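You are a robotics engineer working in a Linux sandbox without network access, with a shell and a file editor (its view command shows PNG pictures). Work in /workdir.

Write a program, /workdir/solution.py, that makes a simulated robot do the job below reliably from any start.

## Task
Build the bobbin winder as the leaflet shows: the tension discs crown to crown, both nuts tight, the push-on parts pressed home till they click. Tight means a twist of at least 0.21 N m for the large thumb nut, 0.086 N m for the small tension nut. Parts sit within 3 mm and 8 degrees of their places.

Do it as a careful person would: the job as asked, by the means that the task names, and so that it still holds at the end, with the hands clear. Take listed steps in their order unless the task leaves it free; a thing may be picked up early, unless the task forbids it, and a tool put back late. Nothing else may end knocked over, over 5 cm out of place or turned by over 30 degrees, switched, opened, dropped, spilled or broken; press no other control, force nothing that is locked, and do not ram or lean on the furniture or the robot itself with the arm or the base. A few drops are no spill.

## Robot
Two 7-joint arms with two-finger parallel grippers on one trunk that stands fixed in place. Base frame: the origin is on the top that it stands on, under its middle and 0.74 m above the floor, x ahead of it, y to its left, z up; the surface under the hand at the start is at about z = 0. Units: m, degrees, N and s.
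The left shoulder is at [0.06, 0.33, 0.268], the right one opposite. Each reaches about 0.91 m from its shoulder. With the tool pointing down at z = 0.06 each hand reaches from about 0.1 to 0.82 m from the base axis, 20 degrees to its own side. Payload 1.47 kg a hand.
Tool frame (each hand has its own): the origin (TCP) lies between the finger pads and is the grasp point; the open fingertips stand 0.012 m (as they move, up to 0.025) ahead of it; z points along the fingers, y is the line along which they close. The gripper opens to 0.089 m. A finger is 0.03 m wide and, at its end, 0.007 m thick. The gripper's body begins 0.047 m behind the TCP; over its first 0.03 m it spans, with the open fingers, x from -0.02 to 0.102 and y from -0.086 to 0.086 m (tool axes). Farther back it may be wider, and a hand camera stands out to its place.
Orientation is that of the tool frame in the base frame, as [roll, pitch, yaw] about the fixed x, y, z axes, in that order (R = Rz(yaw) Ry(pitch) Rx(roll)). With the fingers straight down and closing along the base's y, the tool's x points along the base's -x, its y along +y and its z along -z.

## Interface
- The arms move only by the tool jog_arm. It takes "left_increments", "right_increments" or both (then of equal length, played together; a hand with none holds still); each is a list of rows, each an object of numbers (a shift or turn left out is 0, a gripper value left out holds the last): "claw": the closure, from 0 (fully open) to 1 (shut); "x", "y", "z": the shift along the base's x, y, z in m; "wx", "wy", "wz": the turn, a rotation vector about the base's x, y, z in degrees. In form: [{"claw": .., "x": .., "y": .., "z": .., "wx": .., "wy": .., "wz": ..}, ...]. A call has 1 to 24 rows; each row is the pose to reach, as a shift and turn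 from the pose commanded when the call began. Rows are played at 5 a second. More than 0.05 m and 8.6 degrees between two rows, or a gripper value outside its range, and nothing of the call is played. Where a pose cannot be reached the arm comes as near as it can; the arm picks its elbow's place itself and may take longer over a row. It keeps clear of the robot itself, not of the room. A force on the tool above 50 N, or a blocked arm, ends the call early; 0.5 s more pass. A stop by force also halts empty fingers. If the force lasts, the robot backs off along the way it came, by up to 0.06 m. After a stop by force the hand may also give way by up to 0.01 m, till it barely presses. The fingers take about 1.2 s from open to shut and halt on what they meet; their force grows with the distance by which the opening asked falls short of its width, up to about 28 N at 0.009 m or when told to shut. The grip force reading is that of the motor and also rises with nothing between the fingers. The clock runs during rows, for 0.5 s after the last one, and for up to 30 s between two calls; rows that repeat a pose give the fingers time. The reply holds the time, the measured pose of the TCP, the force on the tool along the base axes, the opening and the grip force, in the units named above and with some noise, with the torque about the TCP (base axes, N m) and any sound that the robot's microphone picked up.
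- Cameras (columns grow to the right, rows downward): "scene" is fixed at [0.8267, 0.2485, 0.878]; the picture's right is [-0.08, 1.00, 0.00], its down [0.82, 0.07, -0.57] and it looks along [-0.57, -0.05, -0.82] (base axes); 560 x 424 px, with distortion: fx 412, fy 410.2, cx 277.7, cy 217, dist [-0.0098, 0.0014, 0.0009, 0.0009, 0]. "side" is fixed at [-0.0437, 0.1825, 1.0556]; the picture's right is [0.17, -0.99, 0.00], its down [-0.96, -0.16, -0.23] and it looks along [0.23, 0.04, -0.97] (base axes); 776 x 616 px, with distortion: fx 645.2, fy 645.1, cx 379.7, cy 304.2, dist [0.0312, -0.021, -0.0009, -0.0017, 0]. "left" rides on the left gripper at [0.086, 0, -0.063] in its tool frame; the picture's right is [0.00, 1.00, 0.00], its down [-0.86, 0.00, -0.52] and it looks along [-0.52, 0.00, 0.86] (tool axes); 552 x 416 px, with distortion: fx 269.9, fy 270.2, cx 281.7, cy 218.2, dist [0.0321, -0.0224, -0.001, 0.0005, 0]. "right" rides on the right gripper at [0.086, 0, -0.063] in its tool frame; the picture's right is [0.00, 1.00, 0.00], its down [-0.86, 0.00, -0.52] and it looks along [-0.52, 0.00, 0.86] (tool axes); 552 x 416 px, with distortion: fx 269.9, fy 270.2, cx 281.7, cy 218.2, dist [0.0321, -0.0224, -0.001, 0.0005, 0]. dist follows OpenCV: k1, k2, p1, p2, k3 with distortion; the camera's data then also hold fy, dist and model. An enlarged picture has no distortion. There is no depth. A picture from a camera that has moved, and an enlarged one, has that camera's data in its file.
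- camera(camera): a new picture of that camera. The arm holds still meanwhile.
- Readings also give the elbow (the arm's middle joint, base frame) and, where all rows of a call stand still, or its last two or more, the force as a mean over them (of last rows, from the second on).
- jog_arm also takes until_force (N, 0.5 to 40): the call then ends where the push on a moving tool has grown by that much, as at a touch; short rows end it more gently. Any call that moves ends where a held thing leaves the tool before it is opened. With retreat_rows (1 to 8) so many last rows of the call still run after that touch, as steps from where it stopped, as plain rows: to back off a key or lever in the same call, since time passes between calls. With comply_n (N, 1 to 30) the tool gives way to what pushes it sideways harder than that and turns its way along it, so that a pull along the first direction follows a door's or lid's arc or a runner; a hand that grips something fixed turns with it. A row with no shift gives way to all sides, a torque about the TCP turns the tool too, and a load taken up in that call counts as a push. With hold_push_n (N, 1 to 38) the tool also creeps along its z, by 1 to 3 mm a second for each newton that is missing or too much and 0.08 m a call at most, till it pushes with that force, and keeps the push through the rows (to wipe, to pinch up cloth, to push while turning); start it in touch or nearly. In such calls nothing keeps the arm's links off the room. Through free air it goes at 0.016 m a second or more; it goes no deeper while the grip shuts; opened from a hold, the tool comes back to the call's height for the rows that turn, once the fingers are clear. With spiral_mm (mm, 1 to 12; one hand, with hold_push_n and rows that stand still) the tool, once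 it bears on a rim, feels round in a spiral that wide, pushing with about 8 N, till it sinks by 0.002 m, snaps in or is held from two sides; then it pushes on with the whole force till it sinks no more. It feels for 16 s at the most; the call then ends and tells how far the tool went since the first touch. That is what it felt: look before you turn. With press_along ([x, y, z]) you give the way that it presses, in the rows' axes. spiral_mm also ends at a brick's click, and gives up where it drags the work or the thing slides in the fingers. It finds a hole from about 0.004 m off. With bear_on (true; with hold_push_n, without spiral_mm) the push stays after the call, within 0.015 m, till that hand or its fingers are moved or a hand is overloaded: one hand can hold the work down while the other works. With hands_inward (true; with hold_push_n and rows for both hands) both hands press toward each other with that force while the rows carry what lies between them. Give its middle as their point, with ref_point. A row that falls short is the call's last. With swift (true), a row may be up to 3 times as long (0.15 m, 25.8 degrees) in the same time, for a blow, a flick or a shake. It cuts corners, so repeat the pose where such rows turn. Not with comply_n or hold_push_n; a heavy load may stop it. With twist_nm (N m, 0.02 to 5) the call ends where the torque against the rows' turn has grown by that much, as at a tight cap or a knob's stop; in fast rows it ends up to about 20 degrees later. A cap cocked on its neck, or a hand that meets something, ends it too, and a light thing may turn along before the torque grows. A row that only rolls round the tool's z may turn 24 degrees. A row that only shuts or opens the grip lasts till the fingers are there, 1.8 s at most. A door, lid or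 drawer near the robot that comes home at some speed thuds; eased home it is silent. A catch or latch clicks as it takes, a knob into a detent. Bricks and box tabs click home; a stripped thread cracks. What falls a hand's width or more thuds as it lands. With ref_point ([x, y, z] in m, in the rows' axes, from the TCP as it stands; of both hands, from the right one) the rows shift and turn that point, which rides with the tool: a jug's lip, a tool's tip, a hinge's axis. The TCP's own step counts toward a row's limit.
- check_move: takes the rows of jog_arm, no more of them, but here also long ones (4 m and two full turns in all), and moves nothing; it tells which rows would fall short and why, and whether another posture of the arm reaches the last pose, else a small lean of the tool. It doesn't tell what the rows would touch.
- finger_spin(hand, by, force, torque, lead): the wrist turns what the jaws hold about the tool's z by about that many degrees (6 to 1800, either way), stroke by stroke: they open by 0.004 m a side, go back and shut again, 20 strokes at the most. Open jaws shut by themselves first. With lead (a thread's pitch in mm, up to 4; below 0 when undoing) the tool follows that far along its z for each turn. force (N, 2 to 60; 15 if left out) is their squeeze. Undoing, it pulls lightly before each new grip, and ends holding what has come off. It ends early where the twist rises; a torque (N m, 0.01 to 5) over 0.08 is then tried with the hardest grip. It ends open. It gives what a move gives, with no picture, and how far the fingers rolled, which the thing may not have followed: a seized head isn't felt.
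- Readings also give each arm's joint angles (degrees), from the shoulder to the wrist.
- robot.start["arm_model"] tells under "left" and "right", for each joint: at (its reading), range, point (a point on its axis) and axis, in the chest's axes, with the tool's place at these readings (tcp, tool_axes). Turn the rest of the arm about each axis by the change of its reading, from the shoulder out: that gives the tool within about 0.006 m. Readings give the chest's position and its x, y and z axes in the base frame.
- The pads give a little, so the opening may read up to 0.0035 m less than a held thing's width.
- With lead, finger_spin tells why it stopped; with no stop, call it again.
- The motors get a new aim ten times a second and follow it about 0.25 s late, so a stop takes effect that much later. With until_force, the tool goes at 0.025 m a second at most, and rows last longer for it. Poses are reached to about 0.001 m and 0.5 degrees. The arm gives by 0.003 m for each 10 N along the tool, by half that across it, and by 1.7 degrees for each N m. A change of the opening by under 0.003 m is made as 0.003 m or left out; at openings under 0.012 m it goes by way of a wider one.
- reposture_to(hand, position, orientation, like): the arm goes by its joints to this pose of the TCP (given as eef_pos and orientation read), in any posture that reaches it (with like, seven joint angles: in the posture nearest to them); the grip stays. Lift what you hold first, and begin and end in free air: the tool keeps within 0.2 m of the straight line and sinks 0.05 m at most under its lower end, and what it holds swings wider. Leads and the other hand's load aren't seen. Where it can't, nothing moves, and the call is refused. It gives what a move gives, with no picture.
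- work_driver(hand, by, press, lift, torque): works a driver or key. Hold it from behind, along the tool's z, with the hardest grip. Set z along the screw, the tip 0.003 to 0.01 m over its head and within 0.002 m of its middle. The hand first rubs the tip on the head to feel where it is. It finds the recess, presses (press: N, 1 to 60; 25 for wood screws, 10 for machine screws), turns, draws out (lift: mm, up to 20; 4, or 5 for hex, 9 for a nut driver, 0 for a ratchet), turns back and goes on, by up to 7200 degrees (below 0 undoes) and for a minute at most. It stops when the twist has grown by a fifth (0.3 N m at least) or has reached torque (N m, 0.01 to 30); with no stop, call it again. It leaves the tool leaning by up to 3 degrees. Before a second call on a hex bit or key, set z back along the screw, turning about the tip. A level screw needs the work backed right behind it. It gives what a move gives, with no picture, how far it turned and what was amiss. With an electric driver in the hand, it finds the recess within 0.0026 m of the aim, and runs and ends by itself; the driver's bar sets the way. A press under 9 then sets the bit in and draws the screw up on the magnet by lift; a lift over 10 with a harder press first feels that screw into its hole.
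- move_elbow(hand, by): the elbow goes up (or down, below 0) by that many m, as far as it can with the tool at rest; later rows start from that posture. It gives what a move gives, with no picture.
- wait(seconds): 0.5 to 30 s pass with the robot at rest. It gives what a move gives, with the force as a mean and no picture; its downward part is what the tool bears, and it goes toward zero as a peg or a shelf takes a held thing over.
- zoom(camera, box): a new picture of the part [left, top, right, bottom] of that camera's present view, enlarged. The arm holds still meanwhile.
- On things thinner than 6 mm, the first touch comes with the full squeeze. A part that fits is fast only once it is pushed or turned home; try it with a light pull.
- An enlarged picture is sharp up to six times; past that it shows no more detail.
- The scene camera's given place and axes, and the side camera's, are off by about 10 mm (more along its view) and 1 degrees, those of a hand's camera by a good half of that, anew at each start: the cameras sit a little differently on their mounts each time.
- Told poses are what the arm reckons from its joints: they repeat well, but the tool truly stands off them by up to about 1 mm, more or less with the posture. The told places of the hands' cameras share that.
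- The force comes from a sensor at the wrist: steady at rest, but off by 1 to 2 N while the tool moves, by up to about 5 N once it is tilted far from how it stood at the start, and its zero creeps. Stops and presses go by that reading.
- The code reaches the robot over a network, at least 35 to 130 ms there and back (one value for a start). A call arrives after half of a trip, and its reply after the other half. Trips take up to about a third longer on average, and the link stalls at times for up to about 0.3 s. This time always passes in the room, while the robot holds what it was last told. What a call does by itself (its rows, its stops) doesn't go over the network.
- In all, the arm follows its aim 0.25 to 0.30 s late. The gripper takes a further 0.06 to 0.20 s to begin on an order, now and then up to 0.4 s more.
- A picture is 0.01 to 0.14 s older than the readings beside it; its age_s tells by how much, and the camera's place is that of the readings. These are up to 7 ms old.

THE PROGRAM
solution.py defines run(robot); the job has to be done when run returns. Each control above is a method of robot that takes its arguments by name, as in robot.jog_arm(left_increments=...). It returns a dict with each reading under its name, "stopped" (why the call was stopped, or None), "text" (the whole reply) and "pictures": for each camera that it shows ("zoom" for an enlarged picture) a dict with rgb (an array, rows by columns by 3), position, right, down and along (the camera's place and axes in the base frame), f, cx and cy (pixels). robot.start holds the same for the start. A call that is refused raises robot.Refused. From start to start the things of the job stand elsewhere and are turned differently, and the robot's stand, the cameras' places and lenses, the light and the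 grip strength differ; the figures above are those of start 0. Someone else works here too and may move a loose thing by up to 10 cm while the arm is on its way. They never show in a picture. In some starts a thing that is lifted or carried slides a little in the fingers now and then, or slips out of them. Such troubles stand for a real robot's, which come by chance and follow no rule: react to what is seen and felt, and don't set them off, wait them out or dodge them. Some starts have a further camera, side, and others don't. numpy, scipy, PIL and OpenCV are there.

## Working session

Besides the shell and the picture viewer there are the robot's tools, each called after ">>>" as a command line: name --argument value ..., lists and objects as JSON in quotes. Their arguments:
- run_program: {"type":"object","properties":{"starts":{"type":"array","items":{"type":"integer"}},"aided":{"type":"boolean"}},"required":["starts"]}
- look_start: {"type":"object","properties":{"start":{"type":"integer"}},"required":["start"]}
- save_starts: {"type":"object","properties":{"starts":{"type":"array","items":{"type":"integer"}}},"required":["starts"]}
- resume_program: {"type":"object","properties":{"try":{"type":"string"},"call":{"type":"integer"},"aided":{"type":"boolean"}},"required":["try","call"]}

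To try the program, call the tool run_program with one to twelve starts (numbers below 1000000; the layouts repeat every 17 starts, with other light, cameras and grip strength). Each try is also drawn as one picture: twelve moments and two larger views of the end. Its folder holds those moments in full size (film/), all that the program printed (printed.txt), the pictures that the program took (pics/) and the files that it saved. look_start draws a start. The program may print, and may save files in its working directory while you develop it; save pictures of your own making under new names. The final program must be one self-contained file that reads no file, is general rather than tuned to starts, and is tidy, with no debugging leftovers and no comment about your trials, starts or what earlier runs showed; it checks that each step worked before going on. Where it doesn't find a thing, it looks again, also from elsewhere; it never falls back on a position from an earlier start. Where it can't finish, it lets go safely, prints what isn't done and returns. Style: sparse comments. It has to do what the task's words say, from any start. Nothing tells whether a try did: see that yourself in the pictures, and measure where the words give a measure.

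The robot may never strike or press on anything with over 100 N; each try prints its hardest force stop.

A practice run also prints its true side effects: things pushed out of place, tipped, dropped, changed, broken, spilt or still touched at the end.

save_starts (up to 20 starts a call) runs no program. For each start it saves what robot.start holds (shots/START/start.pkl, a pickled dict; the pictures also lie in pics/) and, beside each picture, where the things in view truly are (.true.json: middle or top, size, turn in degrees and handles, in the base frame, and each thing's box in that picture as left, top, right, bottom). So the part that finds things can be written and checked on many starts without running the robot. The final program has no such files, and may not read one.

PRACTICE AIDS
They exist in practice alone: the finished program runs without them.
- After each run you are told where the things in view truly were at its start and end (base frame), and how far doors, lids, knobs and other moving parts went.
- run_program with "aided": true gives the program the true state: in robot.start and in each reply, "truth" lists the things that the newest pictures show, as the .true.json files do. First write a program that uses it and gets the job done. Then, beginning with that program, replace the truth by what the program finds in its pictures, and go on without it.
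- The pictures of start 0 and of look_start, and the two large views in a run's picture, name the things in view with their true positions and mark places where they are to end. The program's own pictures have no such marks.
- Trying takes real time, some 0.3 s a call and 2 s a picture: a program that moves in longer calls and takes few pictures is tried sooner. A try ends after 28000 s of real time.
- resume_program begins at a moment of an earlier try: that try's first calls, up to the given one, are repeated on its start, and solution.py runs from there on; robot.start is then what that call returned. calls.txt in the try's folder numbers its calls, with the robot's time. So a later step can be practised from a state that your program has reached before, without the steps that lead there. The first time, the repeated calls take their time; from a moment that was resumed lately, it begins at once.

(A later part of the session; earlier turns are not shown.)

```bash
cd /workdir; cat src/00_head* src/10_vision*
```

```text
"""Builds the hand bobbin winder. Lengths are in mm, angles in degrees, poses are 4x4 frames."""
from collections import namedtuple

import cv2
import numpy as np
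from scipy.optimize import linear_sum_assignment
from scipy.spatial.transform import Rotation

X, Y, Z = np.eye(3)


class Trouble(Exception):
    """A step did not work out."""


class Impasse(Exception):
    """A step did not work out, and trying again will not help."""


def frame(at=(0, 0, 0), turn=(0, 0, 0)):
    pose = np.eye(4)
    pose[:3, :3] = Rotation.from_rotvec(np.array(turn, float), degrees=True).as_matrix()
    pose[:3, 3] = at
    return pose


def moved(pose, shift):
    return frame(shift) @ pose


def raised(poses, heights):
    poses = np.array(poses, float)
    poses[..., 2, 3] += heights
    return poses


def shifted(pose, x):
    """A pose moved by x[:3] and turned about its own origin by x[3:], both in base axes."""
    turned = frame(turn=x[3:6]) @ pose
    turned[:3, 3] = place_of(pose) + x[:3]
    return turned


def apply(pose, points):
    return np.asarray(points, float) @ pose[:3, :3].T + pose[:3, 3]


def inverse(pose):
    return np.linalg.inv(pose)


def place_of(pose):
    return pose[..., :3, 3]


def axis_of(pose):
    return pose[..., :3, 2]


def norm(vectors):
    return np.linalg.norm(vectors, axis=-1)


def unit(vectors):
    return vectors / (norm(vectors)[..., None] + 1e-12)


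def turn_between(start, end):
    return Rotation.from_matrix(end[:3, :3] @ start[:3, :3].T).as_rotvec(degrees=True)


def angle_between(a, b):
    return np.degrees(np.arctan2(norm(np.cross(a, b)), np.dot(a, b)))


def heading(vector):
    return np.degrees(np.arctan2(vector[1], vector[0]))


def tilt_of(pose):
    return angle_between(axis_of(pose), Z)


# ---------------------------------------------------------------- seeing

CAMERA_AT = np.array([86.0, 0, -63])
CAMERA = frame(CAMERA_AT, -31.15 * Y) @ frame(turn=90 * Z)
FINGER_HALF_WIDTH = 15


def tip_reach(width):
    """How far the fingertips stand ahead of the TCP at this opening."""
    return np.sqrt(55 ** 2 - (width / 2 - 9) ** 2) - 29.7


class Solid:
    """A body of revolution, given by its outline in (radius, height), counterclockwise."""
    GRAIN = 0.1

    def __init__(self, outline):
        self.outline = np.array(outline, float)
        self.radius, self.height = self.outline.max(0)
        self.sides = np.roll(self.outline, -1, 0) - self.outline
        self.normals = unit(self.sides[:, ::-1] * [1, -1])
        mask = np.zeros((int(self.height / self.GRAIN) + 9, int(self.radius / self.GRAIN) + 5), np.uint8)
        cv2.fillPoly(mask, [np.round(self.outline / self.GRAIN + [0, 4]).astype(np.int32)], 1)
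        self.mask = cv2.erode(mask, np.ones((3, 3), np.uint8)) > 0
        self.middle = (np.average(rows, weights=columns) - 4) * self.GRAIN * Z
        self.traced, self.stances = {}, self.find_stances()

    def find_stances(self):
        """The poses in which the body rests on a level, with its middle over the origin."""
        hull = cv2.convexHull(np.vstack([self.outline, self.outline * [-1, 1]]).astype(np.float32))[:, 0]
        found = []
        for a, b in zip(hull - self.middle[::2], np.roll(hull, -1, 0) - self.middle[::2]):
            along = unit(b - a)
            down = a - along * (a @ along)
            if down[0] > -1e-3 and -(a @ along) > 1 < b @ along and norm(b - a) > 0.3 * norm(down):
                tilt = np.degrees(np.arctan2(abs(down[0]), -down[1]))
                found.append(frame(norm(down) * Z, tilt * Y) @ frame(-self.middle))
        return sorted(found, key=lambda pose: -pose[2, 2])

    def edges(self, eye):
        """Points, tangents and lengths of the rims and silhouettes that face an eye."""
        sight = eye - self.middle
        key = (int(angle_between(sight, Z) / 1.5), round(8 * np.log(norm(sight))))
        if key not in self.traced:
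            slope = np.radians(1.5 * key[0] + 0.75)
            self.traced[key] = self.trace(self.middle + np.exp(key[1] / 8) * (np.sin(slope) * X + np.cos(slope) * Z))
        points, tangents, weights = self.traced[key]
        toward = unit(sight * [1, 1, 0] + 1e-6 * X)
        axes = np.array([toward, [-toward[1], toward[0], 0], Z])
        return points @ axes, tangents @ axes, weights

    def trace(self, eye):
        found = []
        for i, (r, z) in enumerate(self.outline):
            before, after, side = self.normals[i - 1], self.normals[i], self.sides[i]
            if r > 0.1:
                count = int(np.clip(4 * r, 24, 96))
                angles = np.arange(count) * 2 * np.pi / count
                out = np.c_[np.cos(angles), np.sin(angles), 0 * angles]
                rim = r * out + z * Z
                front = [((eye - rim) * (n[0] * out + n[1] * Z)).sum(1) > 0 for n in (before, after)]
                crease = 0.4 * (before @ after < 0.85)
                weight = (front[0] != front[1]) + crease * (front[0] & front[1])
                found.append((rim, np.cross(Z, out), weight * 2 * np.pi * r / count))
            cosine = (after[0] * r + after[1] * (z - eye[2])) / (after[0] * np.hypot(*eye[:2]) + 1e-9)
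            if abs(cosine) < 1 and r + side[0] / 2 > 0.1:
                count = int(norm(side) / 1.5) + 1
                line = self.outline[i] + (np.arange(count)[:, None] + 0.5) / count * side
                for angle in np.arctan2(eye[1], eye[0]) + np.arccos(cosine) * np.array([-1, 1]):
                    plane = np.array([[np.cos(angle), np.sin(angle), 0], Z])
                    found.append((line @ plane, np.tile(unit(side) @ plane, (count, 1)),
                                  np.full(count, norm(side) / count)))
        points, tangents, weights = (np.concatenate(part) for part in zip(*found))
        keep = np.flatnonzero(weights > 0)
        keep = keep[~self.blocks(points[keep], eye)]
        return points[keep], tangents[keep], weights[keep]

    def blocks(self, points, eye):
        """Whether the body lies between each point and the eye."""
        rays = unit(eye - points)
        nearest = ((self.height / 2 * Z - points) * rays).sum(1)
        span = np.hypot(self.radius, self.height / 2)
        first = np.maximum(nearest - span, 0.4)
        steps = first[:, None] + np.maximum(nearest + span - first, 0)[:, None] * np.linspace(0, 1, 80)
        x, y, z = (points.T[..., None] + rays.T[..., None] * steps) / self.GRAIN
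        rows = np.clip(z + 4.5, 0, self.mask.shape[0] - 1).astype(int)
        columns = np.minimum(np.sqrt(x * x + y * y) + 0.5, self.mask.shape[1] - 1).astype(int)
        return self.mask[rows, columns].any(1)


class Slab:
    """A flat board, with its origin in the middle of its top."""
    radius = 0

    def __init__(self, length, width, height):
        self.half, self.height = np.array([length, width, 0]) / 2, height

    def edges(self, eye):
        found = []
        for out, along in ((X, Y), (-X, Y), (Y, X), (-Y, X)):
            line = out * self.half + np.linspace(-0.92, 0.92, 40)[:, None] * along * self.half
            facing, length = (eye - line[0]) @ out > 0, along @ self.half / 40
            found.append((line, np.tile(along, (40, 1)), np.full(40, length * (0.3 if facing else 1))))
            if facing:
                found.append((line - self.height * Z, np.tile(along, (40, 1)), np.full(40, length / 2)))
        return [np.concatenate(part) for part in zip(*found)]

    def blocks(self, points, eye):
        return np.zeros(len(points), bool)


class View:
    """A pinhole picture; of a hand camera also with the tool's pose and opening."""

    def __init__(self, picture, mount=np.eye(4), tool=None, width=None):
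        self.rgb = np.asarray(picture['rgb'], np.float32)
        self.smooth = cv2.GaussianBlur(self.rgb, (0, 0), 0.9)
        self.f, self.centre = picture['f'], np.array([picture['cx'], picture['cy']])
        self.size = np.array(self.rgb.shape[1::-1])
        self.told = frame(1000 * np.asarray(picture['position']))
        axes = np.c_[picture['right'], picture['down'], picture['along']]
        self.told[:3, :3] = Rotation.from_matrix(axes).as_matrix()
        self.tool, self.width, self.maps = tool, width, None
        if tool is not None:
            self.tool = frame(place_of(tool))
            self.tool[:3, :3] = self.told[:3, :3] @ CAMERA[:3, :3].T
            self.told = self.tool @ CAMERA
        self.set_mount(mount)

    def set_mount(self, mount):
        self.pose = self.told @ mount
        self.eye, self.back = place_of(self.pose), inverse(self.pose)

    def pixels(self, local):
        return local[..., :2] / np.maximum(local[..., 2:], 1) * self.f + self.centre

    def project(self, points):
        return self.pixels(apply(self.back, points))

    def on_level(self, pixel, z):
        ray = self.pose[:3, :3] @ np.r_[(pixel - self.centre) / self.f, 1]
        return self.eye + ray * (z - self.eye[2]) / min(ray[2], -1e-3)

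    def scale_at(self, point):
        return self.f / apply(self.back, point)[2]

    def shows(self, points, margin=0):
        """Whether the points lie in the picture and not behind the camera's own fingers."""
        pixels = self.project(points)
        shown = ((pixels > 3 - margin) & (pixels < self.size - 4 + margin)).all(-1)
        if self.tool is not None:
            rays = apply(inverse(self.tool), points) - CAMERA_AT
            for x in np.linspace(-1, 1, 3) * FINGER_HALF_WIDTH:
                share = (x - CAMERA_AT[0]) / np.minimum(rays[..., 0], -1e-6)
                at = CAMERA_AT + share[..., None] * rays
                shown &= ~((share < 1) & (abs(at[..., 1]) > self.width / 2 + 1.5)
                           & (abs(at[..., 1]) < self.width / 2 + 14 + np.maximum(-at[..., 2], 0))
                           & (at[..., 2] < tip_reach(self.width) + 1))
        return shown

    def sample(self, pixels):
        grid = pixels.reshape(len(pixels), -1, 2).astype(np.float32)
        colours = cv2.remap(self.smooth, grid[..., 0], grid[..., 1], cv2.INTER_CUBIC, borderMode=cv2.BORDER_REPLICATE)
        return np.maximum(colours, 0).reshape(*pixels.shape[:-1], 3)

    def edge_offsets(self, pixels, normals, reach):
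        """Along each normal, the offset of the likeliest edge and how clear that edge is."""
        steps = np.arange(-reach - 1, reach + 1.01, 0.5)
        along = normals[:, ::-1] * [-1, 1]
        grid = (pixels[:, None, None] + steps[:, None, None] * normals[:, None, None]
                + np.array([-1.5, 0, 1.5])[:, None] * along[:, None, None])
        colours = self.sample(grid).mean(2)
        slope = norm(colours[:, 2:] - colours[:, :-2]) / (colours.mean((1, 2))[:, None] + 20)
        peak = (slope[:, 1:-1] >= slope[:, 2:]) & (slope[:, 1:-1] > slope[:, :-2])
        steps = steps[2:-2]
        best = (np.sqrt(slope[:, 1:-1]) * peak * np.exp(-0.5 * (steps / (0.6 * reach)) ** 2)).argmax(1)
        rows = np.arange(len(pixels))
        a, b, c = (slope[rows, best + k] for k in range(3))
        offsets = steps[best] + 0.5 * np.clip(0.5 * (a - c) / np.minimum(a - 2 * b + c, -1e-9), -1, 1)
        return offsets, np.clip((b - 0.03) / 0.06, 0, 1) * peak[rows, best]

    def outline(self, solid, pose, others=(), margin=0):
        """The visible edges of a body: its own points, their pixels, normals and lengths."""
        points, tangents, weights = solid.edges(apply(inverse(pose), self.eye))
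        world = apply(pose, points)
        keep = self.shows(world, margin)
        for other, other_pose in others:
            back = inverse(other_pose)
            keep[keep] = ~other.blocks(apply(back, world[keep]), apply(back, self.eye))
        pixels = self.project(world[keep])
        along = unit(self.project(apply(pose, points + 0.1 * tangents)[keep]) - pixels)
        return points[keep], pixels, along[:, ::-1] * [-1, 1], weights[keep]

    def support(self, solid, pose, others=(), slack=0.25):
        """The share of a body's outline that lies on edges, and the outline's length."""
        _, pixels, normals, weights = self.outline(solid, pose, others)
        if len(pixels) < 8:
            return 0.0, 0.0
        reach = max(1.2, slack * self.scale_at(place_of(pose)))
        offsets, clear = self.edge_offsets(pixels, normals, np.ceil(2 * reach))
        return float((weights * clear) @ (abs(offsets) < reach) / weights.sum()), float(weights.sum())

    def edge_maps(self):
        """For eight directions, how clearly each pixel of a coarse copy lies on an edge."""
        if self.maps is None:
            shrink = min(1, 2.2 / self.scale_at(self.on_level(self.size / 2, 10)))
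            small = cv2.GaussianBlur(cv2.resize(self.rgb, None, None, shrink, shrink, cv2.INTER_AREA), (0, 0), 0.7)
            dx, dy = (cv2.Sobel(np.log(small + 20), -1, *order, scale=1 / 8) for order in ((1, 0), (0, 1)))
            xx, xy, yy = (dx * dx).sum(2), (dx * dy).sum(2), (dy * dy).sum(2)
            floor, maps = 0.012 + 2 * np.median(np.sqrt(xx + yy)), []
            for angle in np.arange(8) * np.pi / 4:
                along = (xx - yy) * np.cos(angle) + 2 * xy * np.sin(angle)
                energy = np.maximum(along - 0.4 * (xx + yy), 0).astype(np.float32)
                maps.append(np.pad(cv2.GaussianBlur(energy / (energy + floor ** 2), (0, 0), 0.8) - 0.3, 120))
            self.maps = shrink, np.array(maps, np.float32)
        return self.maps

    def slide(self, solid, pose, reach, others=()):
        """Slides a body on its level to where most of its outline lies on edges; returns that length and the pose."""
        shrink, maps = self.edge_maps()
        middle = apply(pose, solid.middle)
        span = int(min(reach * self.scale_at(middle) * shrink, 59))
        _, pixels, normals, weights = self.outline(solid, pose, others, margin=span / shrink)
        if len(pixels) < 8:
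            return -np.inf, pose
        directions = np.round(np.arctan2(normals[:, 1], normals[:, 0]) * 8 / np.pi).astype(int) % 8
        columns, rows = np.round((pixels.T + 0.5) * shrink - 0.5).astype(int) + 120 - span
        windows = np.lib.stride_tricks.sliding_window_view(maps, (2 * span + 1,) * 2, (1, 2))
        scores = np.einsum('n,nij->ij', weights.astype(np.float32), windows[directions, rows, columns])
        row, column = np.unravel_index(scores.argmax(), scores.shape)
        shift = (np.array([column, row]) - span) / shrink
        return float(scores.max()), moved(pose, self.on_level(self.project(middle) + shift, middle[2]) - middle)

    def colours_in(self, solid, pose):
        """A sample of the pixels inside a body's outline."""
        mask = np.zeros(self.rgb.shape[:2], np.uint8)
        cv2.fillConvexPoly(mask, cv2.convexHull(self.outline(solid, pose, margin=300)[1].astype(np.int32)), 1)
        return self.smooth[mask > 0][::7]

    def from_above(self, base, us, vs, z=0, hidden=None):
        """The picture laid onto a level, on a grid of a frame, and where the picture shows that level."""
        grid = apply(base, np.dstack([*np.meshgrid(us, vs), np.zeros((len(vs), len(us)))]))
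        grid[..., 2] = z
        return self.sample(self.project(grid)), self.shows(grid) & (True if hidden is None else ~hidden(grid))


def fit(bodies, start, sigma, reaches, others=()):
    """Moves the parameters x till the outlines of bodies(x) = [(view, solid, pose), ...] lie on edges."""
    start, x = np.array(start, float), np.array(start, float)
    prior = np.diag(1 / np.array(sigma, float) ** 2)
    for reach in reaches:
        matches, listed = [], bodies(x)
        for index, (view, solid, pose) in enumerate(listed):
            near = [(s, p) for v, s, p in listed if v is view and p is not pose] + list(others)
            near = [(s, p) for s, p in near if norm(place_of(p - pose)[:2]) < s.radius + solid.radius + s.height]
            points, pixels, normals, weights = view.outline(solid, pose, near)
            if len(points):
                scale = view.scale_at(place_of(pose))
                span = max(2.5, np.ceil(reach * scale))
                offsets, clear = view.edge_offsets(pixels, normals, span)
                matches.append((index, points, normals, pixels + normals * offsets[:, None],
                                weights * clear, np.full(len(points), span)))
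        if not matches:
            break

        def misses(values):
            now = bodies(values)
            return np.concatenate([((now[i][0].project(apply(now[i][2], points)) - goal) * normals).sum(1)
                                   for i, points, normals, goal, _, _ in matches])

        weights, spans = (np.concatenate([match[k] for match in matches]) for k in (4, 5))
        miss = misses(x)
        slopes = np.array([(misses(x + 1e-3 * e) - miss) / 1e-3 for e in np.eye(len(x))]).T
        step = np.zeros(len(x))
        for _ in range(8):
            trust = 2 * weights / spans ** 2 / (1 + ((miss + slopes @ step) / (0.35 * spans)) ** 2) ** 2
            step = -np.linalg.solve(slopes.T @ (slopes * trust[:, None]) + prior,
                                    slopes.T @ (trust * miss) + prior @ (x - start))
        x = x + step
    return x


def find_dark_slab(view, slab, z, hidden=None):
    """The contrast and pose of the best rectangle of this size that is darker than what lies round it."""
    middle, half = view.on_level(view.size / 2, z), 200
    grain = np.clip(1.5 / view.scale_at(middle), 1.5, 3.5)
    steps = np.arange(-half, half + 1) * grain
    image, shown = view.from_above(frame(middle), steps, steps, z, hidden)
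    light = np.where(shown, np.log(image[..., :2].mean(2) + 8), np.nan).astype(np.float32)
    a, b = np.round(slab.half[:2] / grain).astype(int)
    best = (-1, None)
    for yaw in np.arange(0, 180, 2.0):
        warp = cv2.getRotationMatrix2D((half, half), yaw, 1)
        turned = cv2.warpAffine(light, warp, light.shape, borderValue=np.nan)
        score = 0
        for axis, offset, length in ((1, a, (1, 2 * b)), (0, b, (2 * a, 1))):
            for side in (-1, 1):
                rise = np.roll(turned, -side * (offset + 4), axis) - np.roll(turned, -side * (offset - 2), axis)
                score = score + cv2.blur(np.nan_to_num(np.clip(rise, -0.2, 0.5)), length) * max(length)
        score = cv2.GaussianBlur(score / (2 * (a + b)), (0, 0), 1.5)
        row, column = np.unravel_index(score.argmax(), score.shape)
        if score[row, column] > best[0]:
            best = (float(score[row, column]), frame(middle, yaw * Z) @ frame((steps[column], steps[row], 0)))
    return best


def round_spots(view, size):
    """Pixels where edges of all directions gather within about size pixels; the strongest first."""
    light = np.log(view.smooth + 25)
    dx, dy = (cv2.Sobel(light, -1, *order, scale=1 / 8) for order in ((1, 0), (0, 1)))
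    strength = np.sqrt((dx * dx + dy * dy).sum(2))
    floor = 2.5 * np.median(strength)
    gain = np.clip((strength - floor) / (floor + 0.02), 0, 1) / (strength ** 2 + 1e-9)
    xx, xy, yy = (cv2.GaussianBlur((a * b).sum(2) * gain, (0, 0), size) for a, b in ((dx, dx), (dx, dy), (dy, dy)))
    least = (xx + yy) / 2 - np.hypot((xx - yy) / 2, xy)
    window = np.ones((int(2.5 * size) | 1,) * 2, np.uint8)
    rows, columns = np.nonzero((least == cv2.dilate(least, window)) & (least > 0.015))
    return np.c_[columns, rows][np.argsort(-least[rows, columns])]
```

```bash
cd /workdir; cat src/20_arm*
```

```text
# ---------------------------------------------------------------- moving

Block = namedtuple('Block', 'pose half rounding')
Option = namedtuple('Option', 'cost hand tag pose hover joints low_joints')
FULL_OPENING = 89
NOTHING = np.zeros((0, 4))
JOINT_STIFFNESS = np.array([790, 1140, 1140, 1540, 450, 550, 220])  # N m a radian

# Spheres round the links of the right arm as it stands straight up: link, x, y, z from its foot, radius.
ARM_SPHERES = np.array([
    [0, 15, 0, 62, 64], [0, 0, 0, 120, 50], [1, 0, 0, 180, 50], [1, 0, 0, 225, 50], [1, 0, -4, 268, 54],
    [2, 0, 76, 268, 50], [2, 0, 80, 320, 46], [2, 0, 76, 378, 48], [2, 0, 0, 380, 50], [2, 0, 0, 445, 46],
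    [3, 5, 0, 500, 46], [3, 52, 5, 561, 48], [4, 52, -70, 561, 44], [4, 20, -75, 605, 40],
    [4, -20, -70, 655, 44], [4, -25, 0, 660, 46], [4, -25, 0, 715, 42], [5, -25, 0, 760, 42],
    [5, -25, -35, 800, 38], [5, -25, -65, 850, 34], [5, -25, -62, 904, 42], [6, -25, 0, 904, 42],
    [6, -65, 0, 905, 42], [6, -101, 0, 890, 44], [6, -101, 0, 950, 42]], float)
ARM_LINK = ARM_SPHERES[:, 0].astype(int)


def cylinder(foot, radius, height):
    return Block(foot @ frame(height / 2 * Z), (0, 0, height / 2), radius)


def box(base, low, high):
    low, high = np.array(low, float), np.array(high, float)
    return Block(base @ frame((low + high) / 2), (high - low) / 2, 0)


MAST = [cylinder(frame(), 50, 45), cylinder(frame(), 38, 92), box(frame(), (-120, -25, 88), (72, 25, 108)),
        cylinder(frame((0, 0, 100), -16.7 * Y), 21, 800), box(frame(), (-330, -110, 820), (-100, 110, 1000))]


def distances(blocks, spheres):
    """The gap from each sphere (x, y, z, radius) to the nearest of the blocks."""
    gaps, centres = np.full(spheres.shape[:-1], 150.0), spheres[..., :3].reshape(-1, 3)
    low, high = centres.min(0, initial=1e4) - 150, centres.max(0, initial=-1e4) + 150
    for pose, half, rounding in blocks:
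        if norm(np.clip(place_of(pose), low, high) - place_of(pose)) > sum(half) + rounding:
            continue
        local = abs((spheres[..., :3] - place_of(pose)) @ pose[:3, :3]) - half
        x, y, z = np.moveaxis(local, -1, 0)
        across = np.hypot(np.maximum(x, 0), np.maximum(y, 0)) + np.minimum(np.maximum(x, y), 0) - rounding
        outside = np.hypot(np.maximum(across, 0), np.maximum(z, 0))
        gaps = np.minimum(gaps, outside + np.minimum(np.maximum(across, z), 0))
    return gaps - spheres[..., 3]


def carried(poses, spheres):
    centres = np.einsum('nij,kj->nki', poses[:, :3, :3], spheres[:, :3]) + place_of(poses)[:, None]
    return np.concatenate([centres, np.broadcast_to(spheres[:, 3:], (*centres.shape[:2], 1))], -1)


def sphere_gap(a, b):
    gaps = norm(a[:, :, None, :3] - b[:, None, :, :3]) - a[:, :, None, 3] - b[:, None, :, 3]
    return gaps.min((1, 2))


def finger_spheres(width):
    tip, y = tip_reach(width), width / 2
    half = [(x, y + 3.5, tip - back, 3.5) for x in (-11.5, -4, 4, 11.5) for back in (3.5, 12)]
    half += [(x, y + 6, tip - back, 6) for x in (-9.5, 0, 9.5) for back in (23, 35)]
    half += [(x, y + out, tip - 0.5, 0.5) for x in (-14.5, 14.5) for out in (0.5, 6.5)]
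    return np.vstack([half, np.array(half) * [1, -1, 1, 1]])


def palm_spheres(width):
    tip, y = tip_reach(width), width / 2
    half = [(0, y + 10, tip - 43, 12), (0, y + 25, tip - 53, 12), (0, y + 38, tip - 65, 13), (0, 31, -59, 24),
            (14, 43, -46, 10), (-14, 43, -46, 10), (14, 16, -46, 10), (-14, 16, -46, 10), (0, 24, -90, 32),
            (0, 16, -122, 40)]
    middle = [(0, 0, -59, 24), (0, 0, -160, 44), (-42, 0, -88, 22), (-42, 0, -106, 22), (92, 0, -72, 27),
              (70, 0, -96, 11), (52, 0, -110, 11), (0, -48, -152, 14)]
    return np.vstack([half, np.array(half) * [1, -1, 1, 1], middle])


def length_of(postures):
    """About how far the hand travels through these postures."""
    return (abs(np.diff(postures, axis=0)) @ [600, 600, 450, 450, 250, 250, 110]).sum()


def downward(yaw, tilt=0):
    """Fingers down with the camera toward yaw; a positive tilt lowers the camera."""
    return frame(turn=yaw * Z) @ frame(turn=tilt * Y) @ frame(turn=180 * X)


class Hand:
    """One arm: its kinematics, its latest readings and what is known of its camera."""

    def __init__(self, start, side):
        model = start['arm_model'][side]
        chest = 1000 * np.array(start['chest position'])
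        self.side, self.limits = side, np.radians(model['range']) + [0.07, -0.07]
        self.points, self.axes = 1000 * np.array(model['point']) + chest, unit(np.array(model['axis'], float))
        tool = frame(1000 * np.array(model['tcp']) + chest)
        tool[:3, :3] = Rotation.from_matrix(np.array(model['tool_axes']).T).as_matrix()
        upright = self.links(-np.radians([model['at']]))[0]
        self.tool = upright[7] @ tool
        self.points = np.array([apply(link, point) for link, point in zip(upright, self.points)])
        self.axes = np.array([link[:3, :3] @ axis for link, axis in zip(upright, self.axes)])
        self.foot, self.sense = self.points[0] * [1, 1, 0], np.sign(self.axes[0, 2])
        self.shape = np.c_[ARM_SPHERES[:, 1:4] * [1, self.sense, 1] + self.foot, ARM_SPHERES[:, 4]]
        self.mount, self.plate, self.hover = np.eye(4), None, 0
        self.empty()
        self.read(start)
        self.aim = self.pose

    def empty(self):
        self.held, self.held_width, self.grip, self.load = None, 0, None, NOTHING

    def read(self, reply):
        if self.side + '_eef_pos' in reply:
            self.pose = frame(1000 * np.array(reply[self.side + '_eef_pos']))
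            self.pose[:3, :3] = Rotation.from_euler('xyz', reply[self.side + '_orientation'], True).as_matrix()
            self.joints = np.radians(reply[self.side + '_joint angles'])
            self.width = 1000 * reply[self.side + '_width']
            self.force = np.array(reply[self.side + '_contact_force'])
            self.torque = np.array(reply[self.side + '_ft_torque'])

    def links(self, joints):
        links = np.tile(np.eye(4), (len(joints), 8, 1, 1))
        for j in range(7):
            cross, step = np.cross(np.eye(3), self.axes[j]), links[:, j + 1]
            angle = joints[:, j, None, None]
            step[:, :3, :3] += np.sin(angle) * cross + (1 - np.cos(angle)) * (cross @ cross)
            step[:, :3, 3] = self.points[j] - step[:, :3, :3] @ self.points[j]
            links[:, j + 1] = links[:, j] @ step
        return links

    def tools(self, joints):
        return self.links(joints)[:, 7] @ self.tool

    def spheres(self, joints):
        links = self.links(joints)[:, ARM_LINK]
        centres = np.einsum('nkij,kj->nki', links[..., :3, :3], self.shape[:, :3]) + place_of(links)
        return np.concatenate([centres, np.broadcast_to(self.shape[:, 3:], (*centres.shape[:2], 1))], -1)

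    def hinges(self, links, points):
        """Each joint's axis, and how fast it moves a point that rides on the tool."""
        axes = np.einsum('njab,jb->nja', links[:, :7, :3, :3], self.axes)
        pivots = np.einsum('njab,jb->nja', links[:, :7, :3, :3], self.points) + place_of(links[:, :7])
        return axes, np.cross(axes, points[:, None] - pivots)

    def give(self):
        """How the tool shifts and turns for each newton that pushes it up."""
        (axes,), (speeds,) = self.hinges(self.links(self.joints[None]), place_of(self.pose)[None])
        angles, along = speeds[:, 2] / 1000 / JOINT_STIFFNESS, axis_of(self.pose)
        return np.r_[angles @ speeds + 0.11 * Z + 0.17 * along[2] * along, np.degrees(angles @ axes)]

    def solve(self, poses, joints, swivel=None, rounds=30):
        """Joint angles for the poses, from a first guess, and which of them got there."""
        joints = np.array(joints, float)
        for count in range(rounds):
            links = self.links(joints)
            tools = links[:, 7] @ self.tool
            turn = Rotation.from_matrix(poses[:, :3, :3] @ tools[:, :3, :3].transpose(0, 2, 1)).as_rotvec()
            error = np.c_[place_of(poses - tools) / 300, turn]
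            axes, speeds = self.hinges(links, place_of(tools))
            slopes = np.concatenate([speeds / 300, axes], 2)
            step = np.zeros_like(joints)
            if swivel is not None and count < rounds - 6:
                step[:, 2] = 0.7 * (swivel - joints[:, 2])
            rest = error - np.einsum('nj,njk->nk', step, slopes)
            step += (slopes @ np.linalg.solve(slopes.transpose(0, 2, 1) @ slopes + 1e-3 * np.eye(6), rest[..., None]))[..., 0]
            joints += step * np.minimum(1, 0.5 / (abs(step).max(1, keepdims=True) + 1e-9))
            joints[:, :6] = np.clip(joints[:, :6], *self.limits[:6].T)
            joints[:, 6] = (joints[:, 6] + np.pi) % (2 * np.pi) - np.pi
        return joints, (norm(error) < 3e-3) & (abs(joints[:, 6]) < self.limits[6, 1])

    def postures(self, poses, swivel):
        wrist = place_of(poses) - 240 * axis_of(poses) - self.foot
        guess = np.tile([0, -0.2, 0, 1.9, 0, 1.4, 0], (len(poses), 1))
        guess[:, 0] = self.sense * np.arctan2(wrist[:, 1], wrist[:, 0]) - 0.8 * swivel
        guess[:, 2] = swivel
        tools = self.tools(guess)
        guess[:, 6] = np.sign(self.axes[6] @ axis_of(self.tool)) * np.arctan2(
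            (poses[:, :3, 0] * tools[:, :3, 1]).sum(1), (poses[:, :3, 0] * tools[:, :3, 0]).sum(1))
        return self.solve(poses, guess, swivel)


class Rig:
    """The robot's controls, with moves planned round the things that are known."""

    def __init__(self, robot):
        self.robot, self.busy, self.snaps, self.still = robot, None, 0, False
        self.hands = [Hand(robot.start, side) for side in ('left', 'right')]
        self.things = {'bench': [box(frame(), (-2000, -2000, -200), (2000, 2000, 0))], 'mast': MAST,
                       'feet': [block for hand in self.hands for block in (
                           cylinder(frame(hand.foot), 64, 12), cylinder(frame(hand.foot + (15, 0, 20)), 64, 80),
                           box(frame(hand.foot), (-110, -30, 0), (0, 30, 55)))]}
        self.random, self.last_seen = np.random.default_rng(0), {}

    def other(self, hand):
        return self.hands[hand is self.hands[0]]

    def call(self, control, **arguments):
        try:
            reply = getattr(self.robot, control)(**arguments)
        except self.robot.Refused as refusal:
            raise Trouble(f'{control} was refused: {refusal}') from refusal
        self.still = control in ('wait', 'zoom')
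        self.snaps += any(line.startswith('heard') and ('snap' in line or 'click' in line)
                          for line in reply['text'].splitlines())
        for hand in self.hands:
            hand.read(reply)
        return reply

    def blocks(self, skip=()):
        return [block for name, blocks in self.things.items() if name not in skip for block in blocks]

    def hand_room(self, poses, width, load=NOTHING, near=(), held=()):
        """The room round a hand; its fingers may touch the things in near, and all of it those in held."""
        fine = carried(poses, np.vstack([finger_spheres(width), load]))
        return np.minimum(distances(self.blocks((*near, *held)), fine).min(1),
                          distances(self.blocks(held), carried(poses, palm_spheres(width))).min(1))

    def arm_room(self, hand, joints, width, other_joints=None):
        """The room between an arm and the things, and between it and the robot itself."""
        links, other = hand.spheres(joints), self.other(hand)
        palm = carried(hand.tools(joints), np.vstack([palm_spheres(width), finger_spheres(width)[::7], hand.load]))
        outer = np.concatenate([links[:, ARM_LINK >= 5], palm], 1)
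        moving = np.concatenate([links[:, ARM_LINK >= 2], palm], 1)
        rest = other.spheres(other.joints[None])[:, ARM_LINK < 2] if other_joints is None else self.body(other, other_joints)
        things = distances(self.blocks(('feet',)), links[:, ARM_LINK >= 2]).min(1) - 10
        return things, np.minimum(sphere_gap(outer, links[:, ARM_LINK <= 2]), sphere_gap(moving, rest))

    def body(self, hand, joints):
        joints = np.atleast_2d(joints)
        hand_shape = np.vstack([palm_spheres(FULL_OPENING), finger_spheres(FULL_OPENING)[::7]])
        return np.concatenate([hand.spheres(joints), carried(hand.tools(joints), hand_shape)], 1)

    def options(self, hand, poses, width, rise=0, costs=0, near=(), held=()):
        """The poses that a hand can take, coming straight down from rise above them; the best first."""
        poses = np.array(poses).reshape(-1, 4, 4)
        costs, rise = np.broadcast_to(costs, len(poses)), np.broadcast_to(rise, len(poses))
        room, found = np.where(norm(place_of(poses) - hand.foot) < 900, 150.0, 0), []
        for share in np.linspace(0, 1, 1 + int(np.ceil(rise.max(initial=0) / 15))):
            index = np.flatnonzero(room > 0.5)
            room[index] = np.minimum(room[index], self.hand_room(raised(poses, share * rise)[index], width, near=near, held=held))
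        index = np.flatnonzero(room > 0.5)
        for swivel in (0, -0.7, 0.7) if len(index) else ():
            hovers = raised(poses, rise)[index]
            high, reached = hand.postures(hovers, swivel)
            low, reached_low = hand.solve(poses[index], high, rounds=8)
            gaps = np.min([*self.arm_room(hand, high, width), *self.arm_room(hand, low, width)], 0)
            strain = np.maximum(abs(low - hand.limits.mean(1)) - np.diff(hand.limits).T / 2 + 0.3, 0).sum(1)
            cost = (costs[index] + 4 * np.exp(-room[index] / 4) + 4 * np.exp(-np.maximum(gaps, -20) / 15) + 4 * strain
                    + 0.3 * abs(high - hand.joints).max(1) + 0.4 * abs(swivel)
                    + (norm(place_of(hovers) - hand.foot) / 620) ** 6)
            good = reached & reached_low & (gaps > -8) & (abs(high - low).max(1) < 1)
            found += [Option(cost[k], hand, index[k], poses[index[k]], hovers[k], high[k], low[k])
                      for k in np.flatnonzero(good)]
        return sorted(found, key=lambda option: option.cost)

    def route(self, hand, goal):
        """Postures that lead to the goal, as low as the things between allow."""
        def room(joints):
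            things, robot = self.arm_room(hand, joints, hand.width, self.other(hand).joints)
            return np.c_[self.hand_room(hand.tools(joints), hand.width, hand.load), things, robot]

        def free(a, b):
            sweep = np.linspace(a, b, int(length_of([a, b]) / 18) + 2)
            return all((room(part) >= need).all() for part in (sweep[::4], sweep))

        ends = np.array([hand.joints, goal])
        need = np.minimum(room(ends).min(0) - 1.5, [12, 10, 15])
        if free(*ends):
            return [goal]
        poses, trees = hand.tools(ends), [[ends[:1]], [ends[1:]]]
        for lift in (25, 55, 90, 140, 220):
            heights = np.maximum(poses[:, 2, 3].min() + lift - poses[:, 2, 3], 0)
            stops, reached = hand.solve(raised(poses, heights), ends, rounds=12)
            good = [reached[k] and free(ends[k], stops[k]) for k in (0, 1)]
            for k in np.flatnonzero(good):
                trees[k].append(np.array([ends[k], stops[k]]))
            first, last = trees[0][-1], trees[1][-1]
            if any(good) and free(first[-1], last[-1]):
                return [*first[1:], *last[::-1]]
        for count in range(400):
            first, last = (tree[self.random.integers(len(tree))][-1] for tree in trees)
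            share = np.clip(self.random.normal(0.5, [0.3] * 6 + [0.6]), 0, 1)
            via = first + share * (last - first) + self.random.normal(0, min(0.1 + count / 200, 0.5), 7)
            via = np.clip(via, *hand.limits.T)
            if free(via, via):
                first, last = (next((path for path in sorted((np.vstack([path, via]) for path in tree), key=length_of)[:5]
                                     if free(*path[-2:])), None) for tree in trees)
                if first is not None and last is not None:
                    return [*first[1:], *last[-2::-1]]
                for tree, path in zip(trees, (first, last)):
                    tree += [] if path is None else [path]
        return None

    def swing(self, hand, joints, target=None, halvings=2):
        """Moves the arm by its joints, in shorter legs if the robot will not do it in one."""
        target = hand.tools(joints[None])[0] if target is None else target
        try:
            reply = self.call('reposture_to', hand=hand.side, position=(place_of(target) / 1000).tolist(),
                              orientation=Rotation.from_matrix(target[:3, :3]).as_euler('xyz', True).tolist(),
                              like=np.degrees(joints).tolist())
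        except Trouble:
            return (halvings > 0 and self.swing(hand, (hand.joints + joints) / 2, None, halvings - 1)
                    and self.swing(hand, joints, target, halvings - 1))
        arrived = not reply['stopped'] and norm(place_of(hand.pose - target)) < 10
        hand.aim = target if arrived else hand.pose
        self.check_hold(hand, reply)
        return arrived

    def travel(self, hand, goal, pose=None):
        """Takes the arm to a posture through free air; tells whether it got there."""
        stops = self.route(hand, goal)
        return stops is not None and all(
            min(abs(joints - hand.joints).max(), abs(joints - goal).max()) < 0.02 or self.swing(hand, joints)
            for joints in stops[:-1]) and self.swing(hand, goal, pose)

    def check_hold(self, hand, reply):
        if hand.held and (hand.width < 0.6 * hand.held_width or 'left the tool' in (reply['stopped'] or '')):
            name, self.last_seen[hand.held] = hand.held, place_of(hand.pose @ hand.grip)
            hand.empty()
            raise Trouble(f'the {name} slipped out of the fingers')

    def make_room(self, hand, postures):
        """Parks the other arm out of the way of these postures; tells whether they are clear."""
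        other, busy = self.other(hand), self.body(hand, postures).reshape(1, -1, 4)

        def gap(joints):
            return sphere_gap(self.body(other, joints)[:, 5:], busy)[0]

        if gap(other.joints) < 50:
            poses = [moved(downward(yaw + turn), other.foot + apply(frame(turn=yaw * Z), (reach, 0, height)))
                     for yaw in np.sign(other.foot[1]) * np.arange(-60, 121, 15)
                     for reach, height in ((200, 330), (270, 420), (360, 380)) for turn in range(0, 360, 90)]
            options = [option for option in self.options(other, poses, other.width)[:150]
                       if gap(option.joints) > gap(other.joints) + 8]
            options.sort(key=lambda option: option.cost + 9 * np.exp(-gap(option.joints) / 50))
            any(self.travel(other, option.joints) for option in options[:12:3])
        return gap(other.joints) > -5

    def reach(self, options, tries=6):
        """Goes to the hover of the first option that works out, and returns that option."""
        failed = []
        for option in options:
            hand = option.hand
            if any(hand is tried.hand and abs(option.joints - tried.joints).max() < 0.4 for tried in failed):
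                continue
            postures = np.vstack([np.linspace(hand.joints, option.joints, 6), option.low_joints])
            if ((self.make_room(hand, postures) or self.make_room(hand, postures[-2:]))
                    and self.travel(hand, option.joints, option.hover) and self.can_jog(hand, option.pose)):
                self.busy, hand.hover = hand, option.hover[2, 3]
                return option
            failed.append(option)
            if len(failed) == tries:
                break
        return None

    def rows(self, hand, target, width=None, step=40):
        shift, turn = place_of(target - hand.aim), turn_between(hand.aim, target)
        count = int(np.clip(np.ceil(max(norm(shift) / step, norm(turn) / 8)), 1, 22))
        claw = {} if width is None else {'claw': float(np.clip(1 - width / FULL_OPENING, 0, 1))}
        return [dict(zip(('x', 'y', 'z', 'wx', 'wy', 'wz'), (np.r_[shift / 1000, turn] * k / count).tolist()), **claw)
                for k in range(1, count + 1)]

    def can_jog(self, hand, target):
        if norm(place_of(target - hand.pose)) < 3:
            return True
        reply = self.robot.check_move(**{hand.side + '_increments': self.rows(hand, target)})
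        return 'fall short' not in reply['text']

    def jog(self, hand, target, width=None, step=40, dwell=0, **manner):
        """Moves straight to a target; tells whether something stopped the move."""
        rows = self.rows(hand, target, width, step)
        reply = self.call('jog_arm', **{hand.side + '_increments': (rows + rows[-1:] * dwell)[:24]}, **manner)
        if reply['stopped']:
            way = unit(place_of(target - hand.aim))
            target = moved(target, way * (way @ place_of(hand.pose - target)))
        slack = 3 + 0.6 * norm(hand.force)
        astray = norm(place_of(hand.pose - target)) > slack or norm(turn_between(hand.pose, target)) > slack
        hand.aim = hand.pose if astray else target
        self.check_hold(hand, reply)
        return bool(reply['stopped'])

    def set_jaws(self, hand, width):
        self.jog(hand, hand.aim, width, dwell=1)

    def withdraw(self, hand):
        """Goes straight up to the height from which the hand came down."""
        if hand.hover > hand.aim[2, 3] + 1:
            self.jog(hand, raised(hand.aim, hand.hover - hand.aim[2, 3]))

    def ease(self, hand, target, home, floor, limit, twist=0, slow_to=0):
        """Works a hand down the axis of `home`, where the thing that it pushes lies when the tool is at the target.

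        The steps are short down to the height slow_to and wherever there is a push. They allow for the arm's give and
        yield to side forces, and a thing that sticks is twisted to and fro. It ends at the height floor, at a snap,
        or stuck under more than limit(height) newtons, and returns the height.
        """
        grip, rest, give, snaps = inverse(target) @ home, hand.force, hand.give(), self.snaps
        drift, before = np.zeros(6), np.inf
        for count in range(70):
            (*astray, height), push = place_of(inverse(home) @ hand.pose @ grip), hand.force - rest
            stuck, before = push[2] > 2 and before - height < 0.6, height
            #L log('   ease h %.2f' % height, 'off', np.array(astray), 'F', push, 'drift', drift[:2], 'rot', turn_between(target, hand.pose), 'w %.1f' % hand.width, 'stuck' * int(stuck))
            if height < floor + 0.3 or self.snaps > snaps or push[2] > (limit(height) if stuck else 43):
                break
            drift[:2] = np.clip(drift[:2] + 0.12 * push[:2] - 0.5 * home[:2, :2] @ astray, -3, 3)
            free = push[2] < 2 and slow_to > height > max(floor, 0) + 7
            step = height - max(floor, 0) - 3 if free else min(2 - 0.5 * stuck, height - floor)
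            level = place_of(inverse(home) @ hand.aim @ grip)[2] - step
            pose = home @ frame(level * Z, (stuck and push[2] > 5) * (-1) ** count * twist * Z) @ inverse(grip)
            sag = give * [1, 1, 0, 1, 1, 1] * (max(push[2], 0) + stuck * step / give[2])
            if not free:
                self.jog(hand, shifted(pose, drift - sag), dwell=1)
            elif self.jog(hand, shifted(pose, drift), step=4, until_force=4):
                slow_to = place_of(inverse(home) @ hand.pose @ grip)[2] - 4
        if norm(push) > 3:
            self.jog(hand, shifted(home @ frame(height * Z) @ inverse(grip), drift), step=4)
        return height

    def zoom(self, hand, point, span):
        """A picture, about span mm high, of a point as the hand's camera sees it now."""
        if not self.still:
            self.call('wait', seconds=0.5)
        picture = self.robot.start['pictures'][hand.side]
        size = np.array(np.shape(picture['rgb'])[1::-1])
        local = apply(inverse(hand.pose @ CAMERA @ hand.mount), point)
        depth = max(local[2], 20)
        half = size / 2 * np.clip(span * picture['f'] / depth / size[1], 1 / 6, 0.99)
        middle = np.clip(local[:2] / depth * picture['f'] + (picture['cx'], picture['cy']), half + 1, size - half - 1)
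        reply = self.call('zoom', camera=hand.side, box=np.r_[middle - half, middle + half].round().astype(int).tolist())
        return View(reply['pictures']['zoom'], hand.mount, hand.pose, hand.width)

    def in_sight(self, eyes, point, skip=()):
        """The least gap between the lines of sight to a point and the things in the way."""
        rays = np.atleast_2d(np.array(eyes) - point)
        line = np.atleast_2d(point)[:, None] + rays[:, None] * np.linspace(0.1, 0.8, 22)[:, None]
        line = np.concatenate([line, np.zeros((*line.shape[:2], 1))], -1)
        columns = [cylinder(frame(hand.foot), 52, 320) for hand in self.hands]
        return distances(self.blocks(('bench', 'plate', 'board', *skip)) + columns, line).min(1)
```

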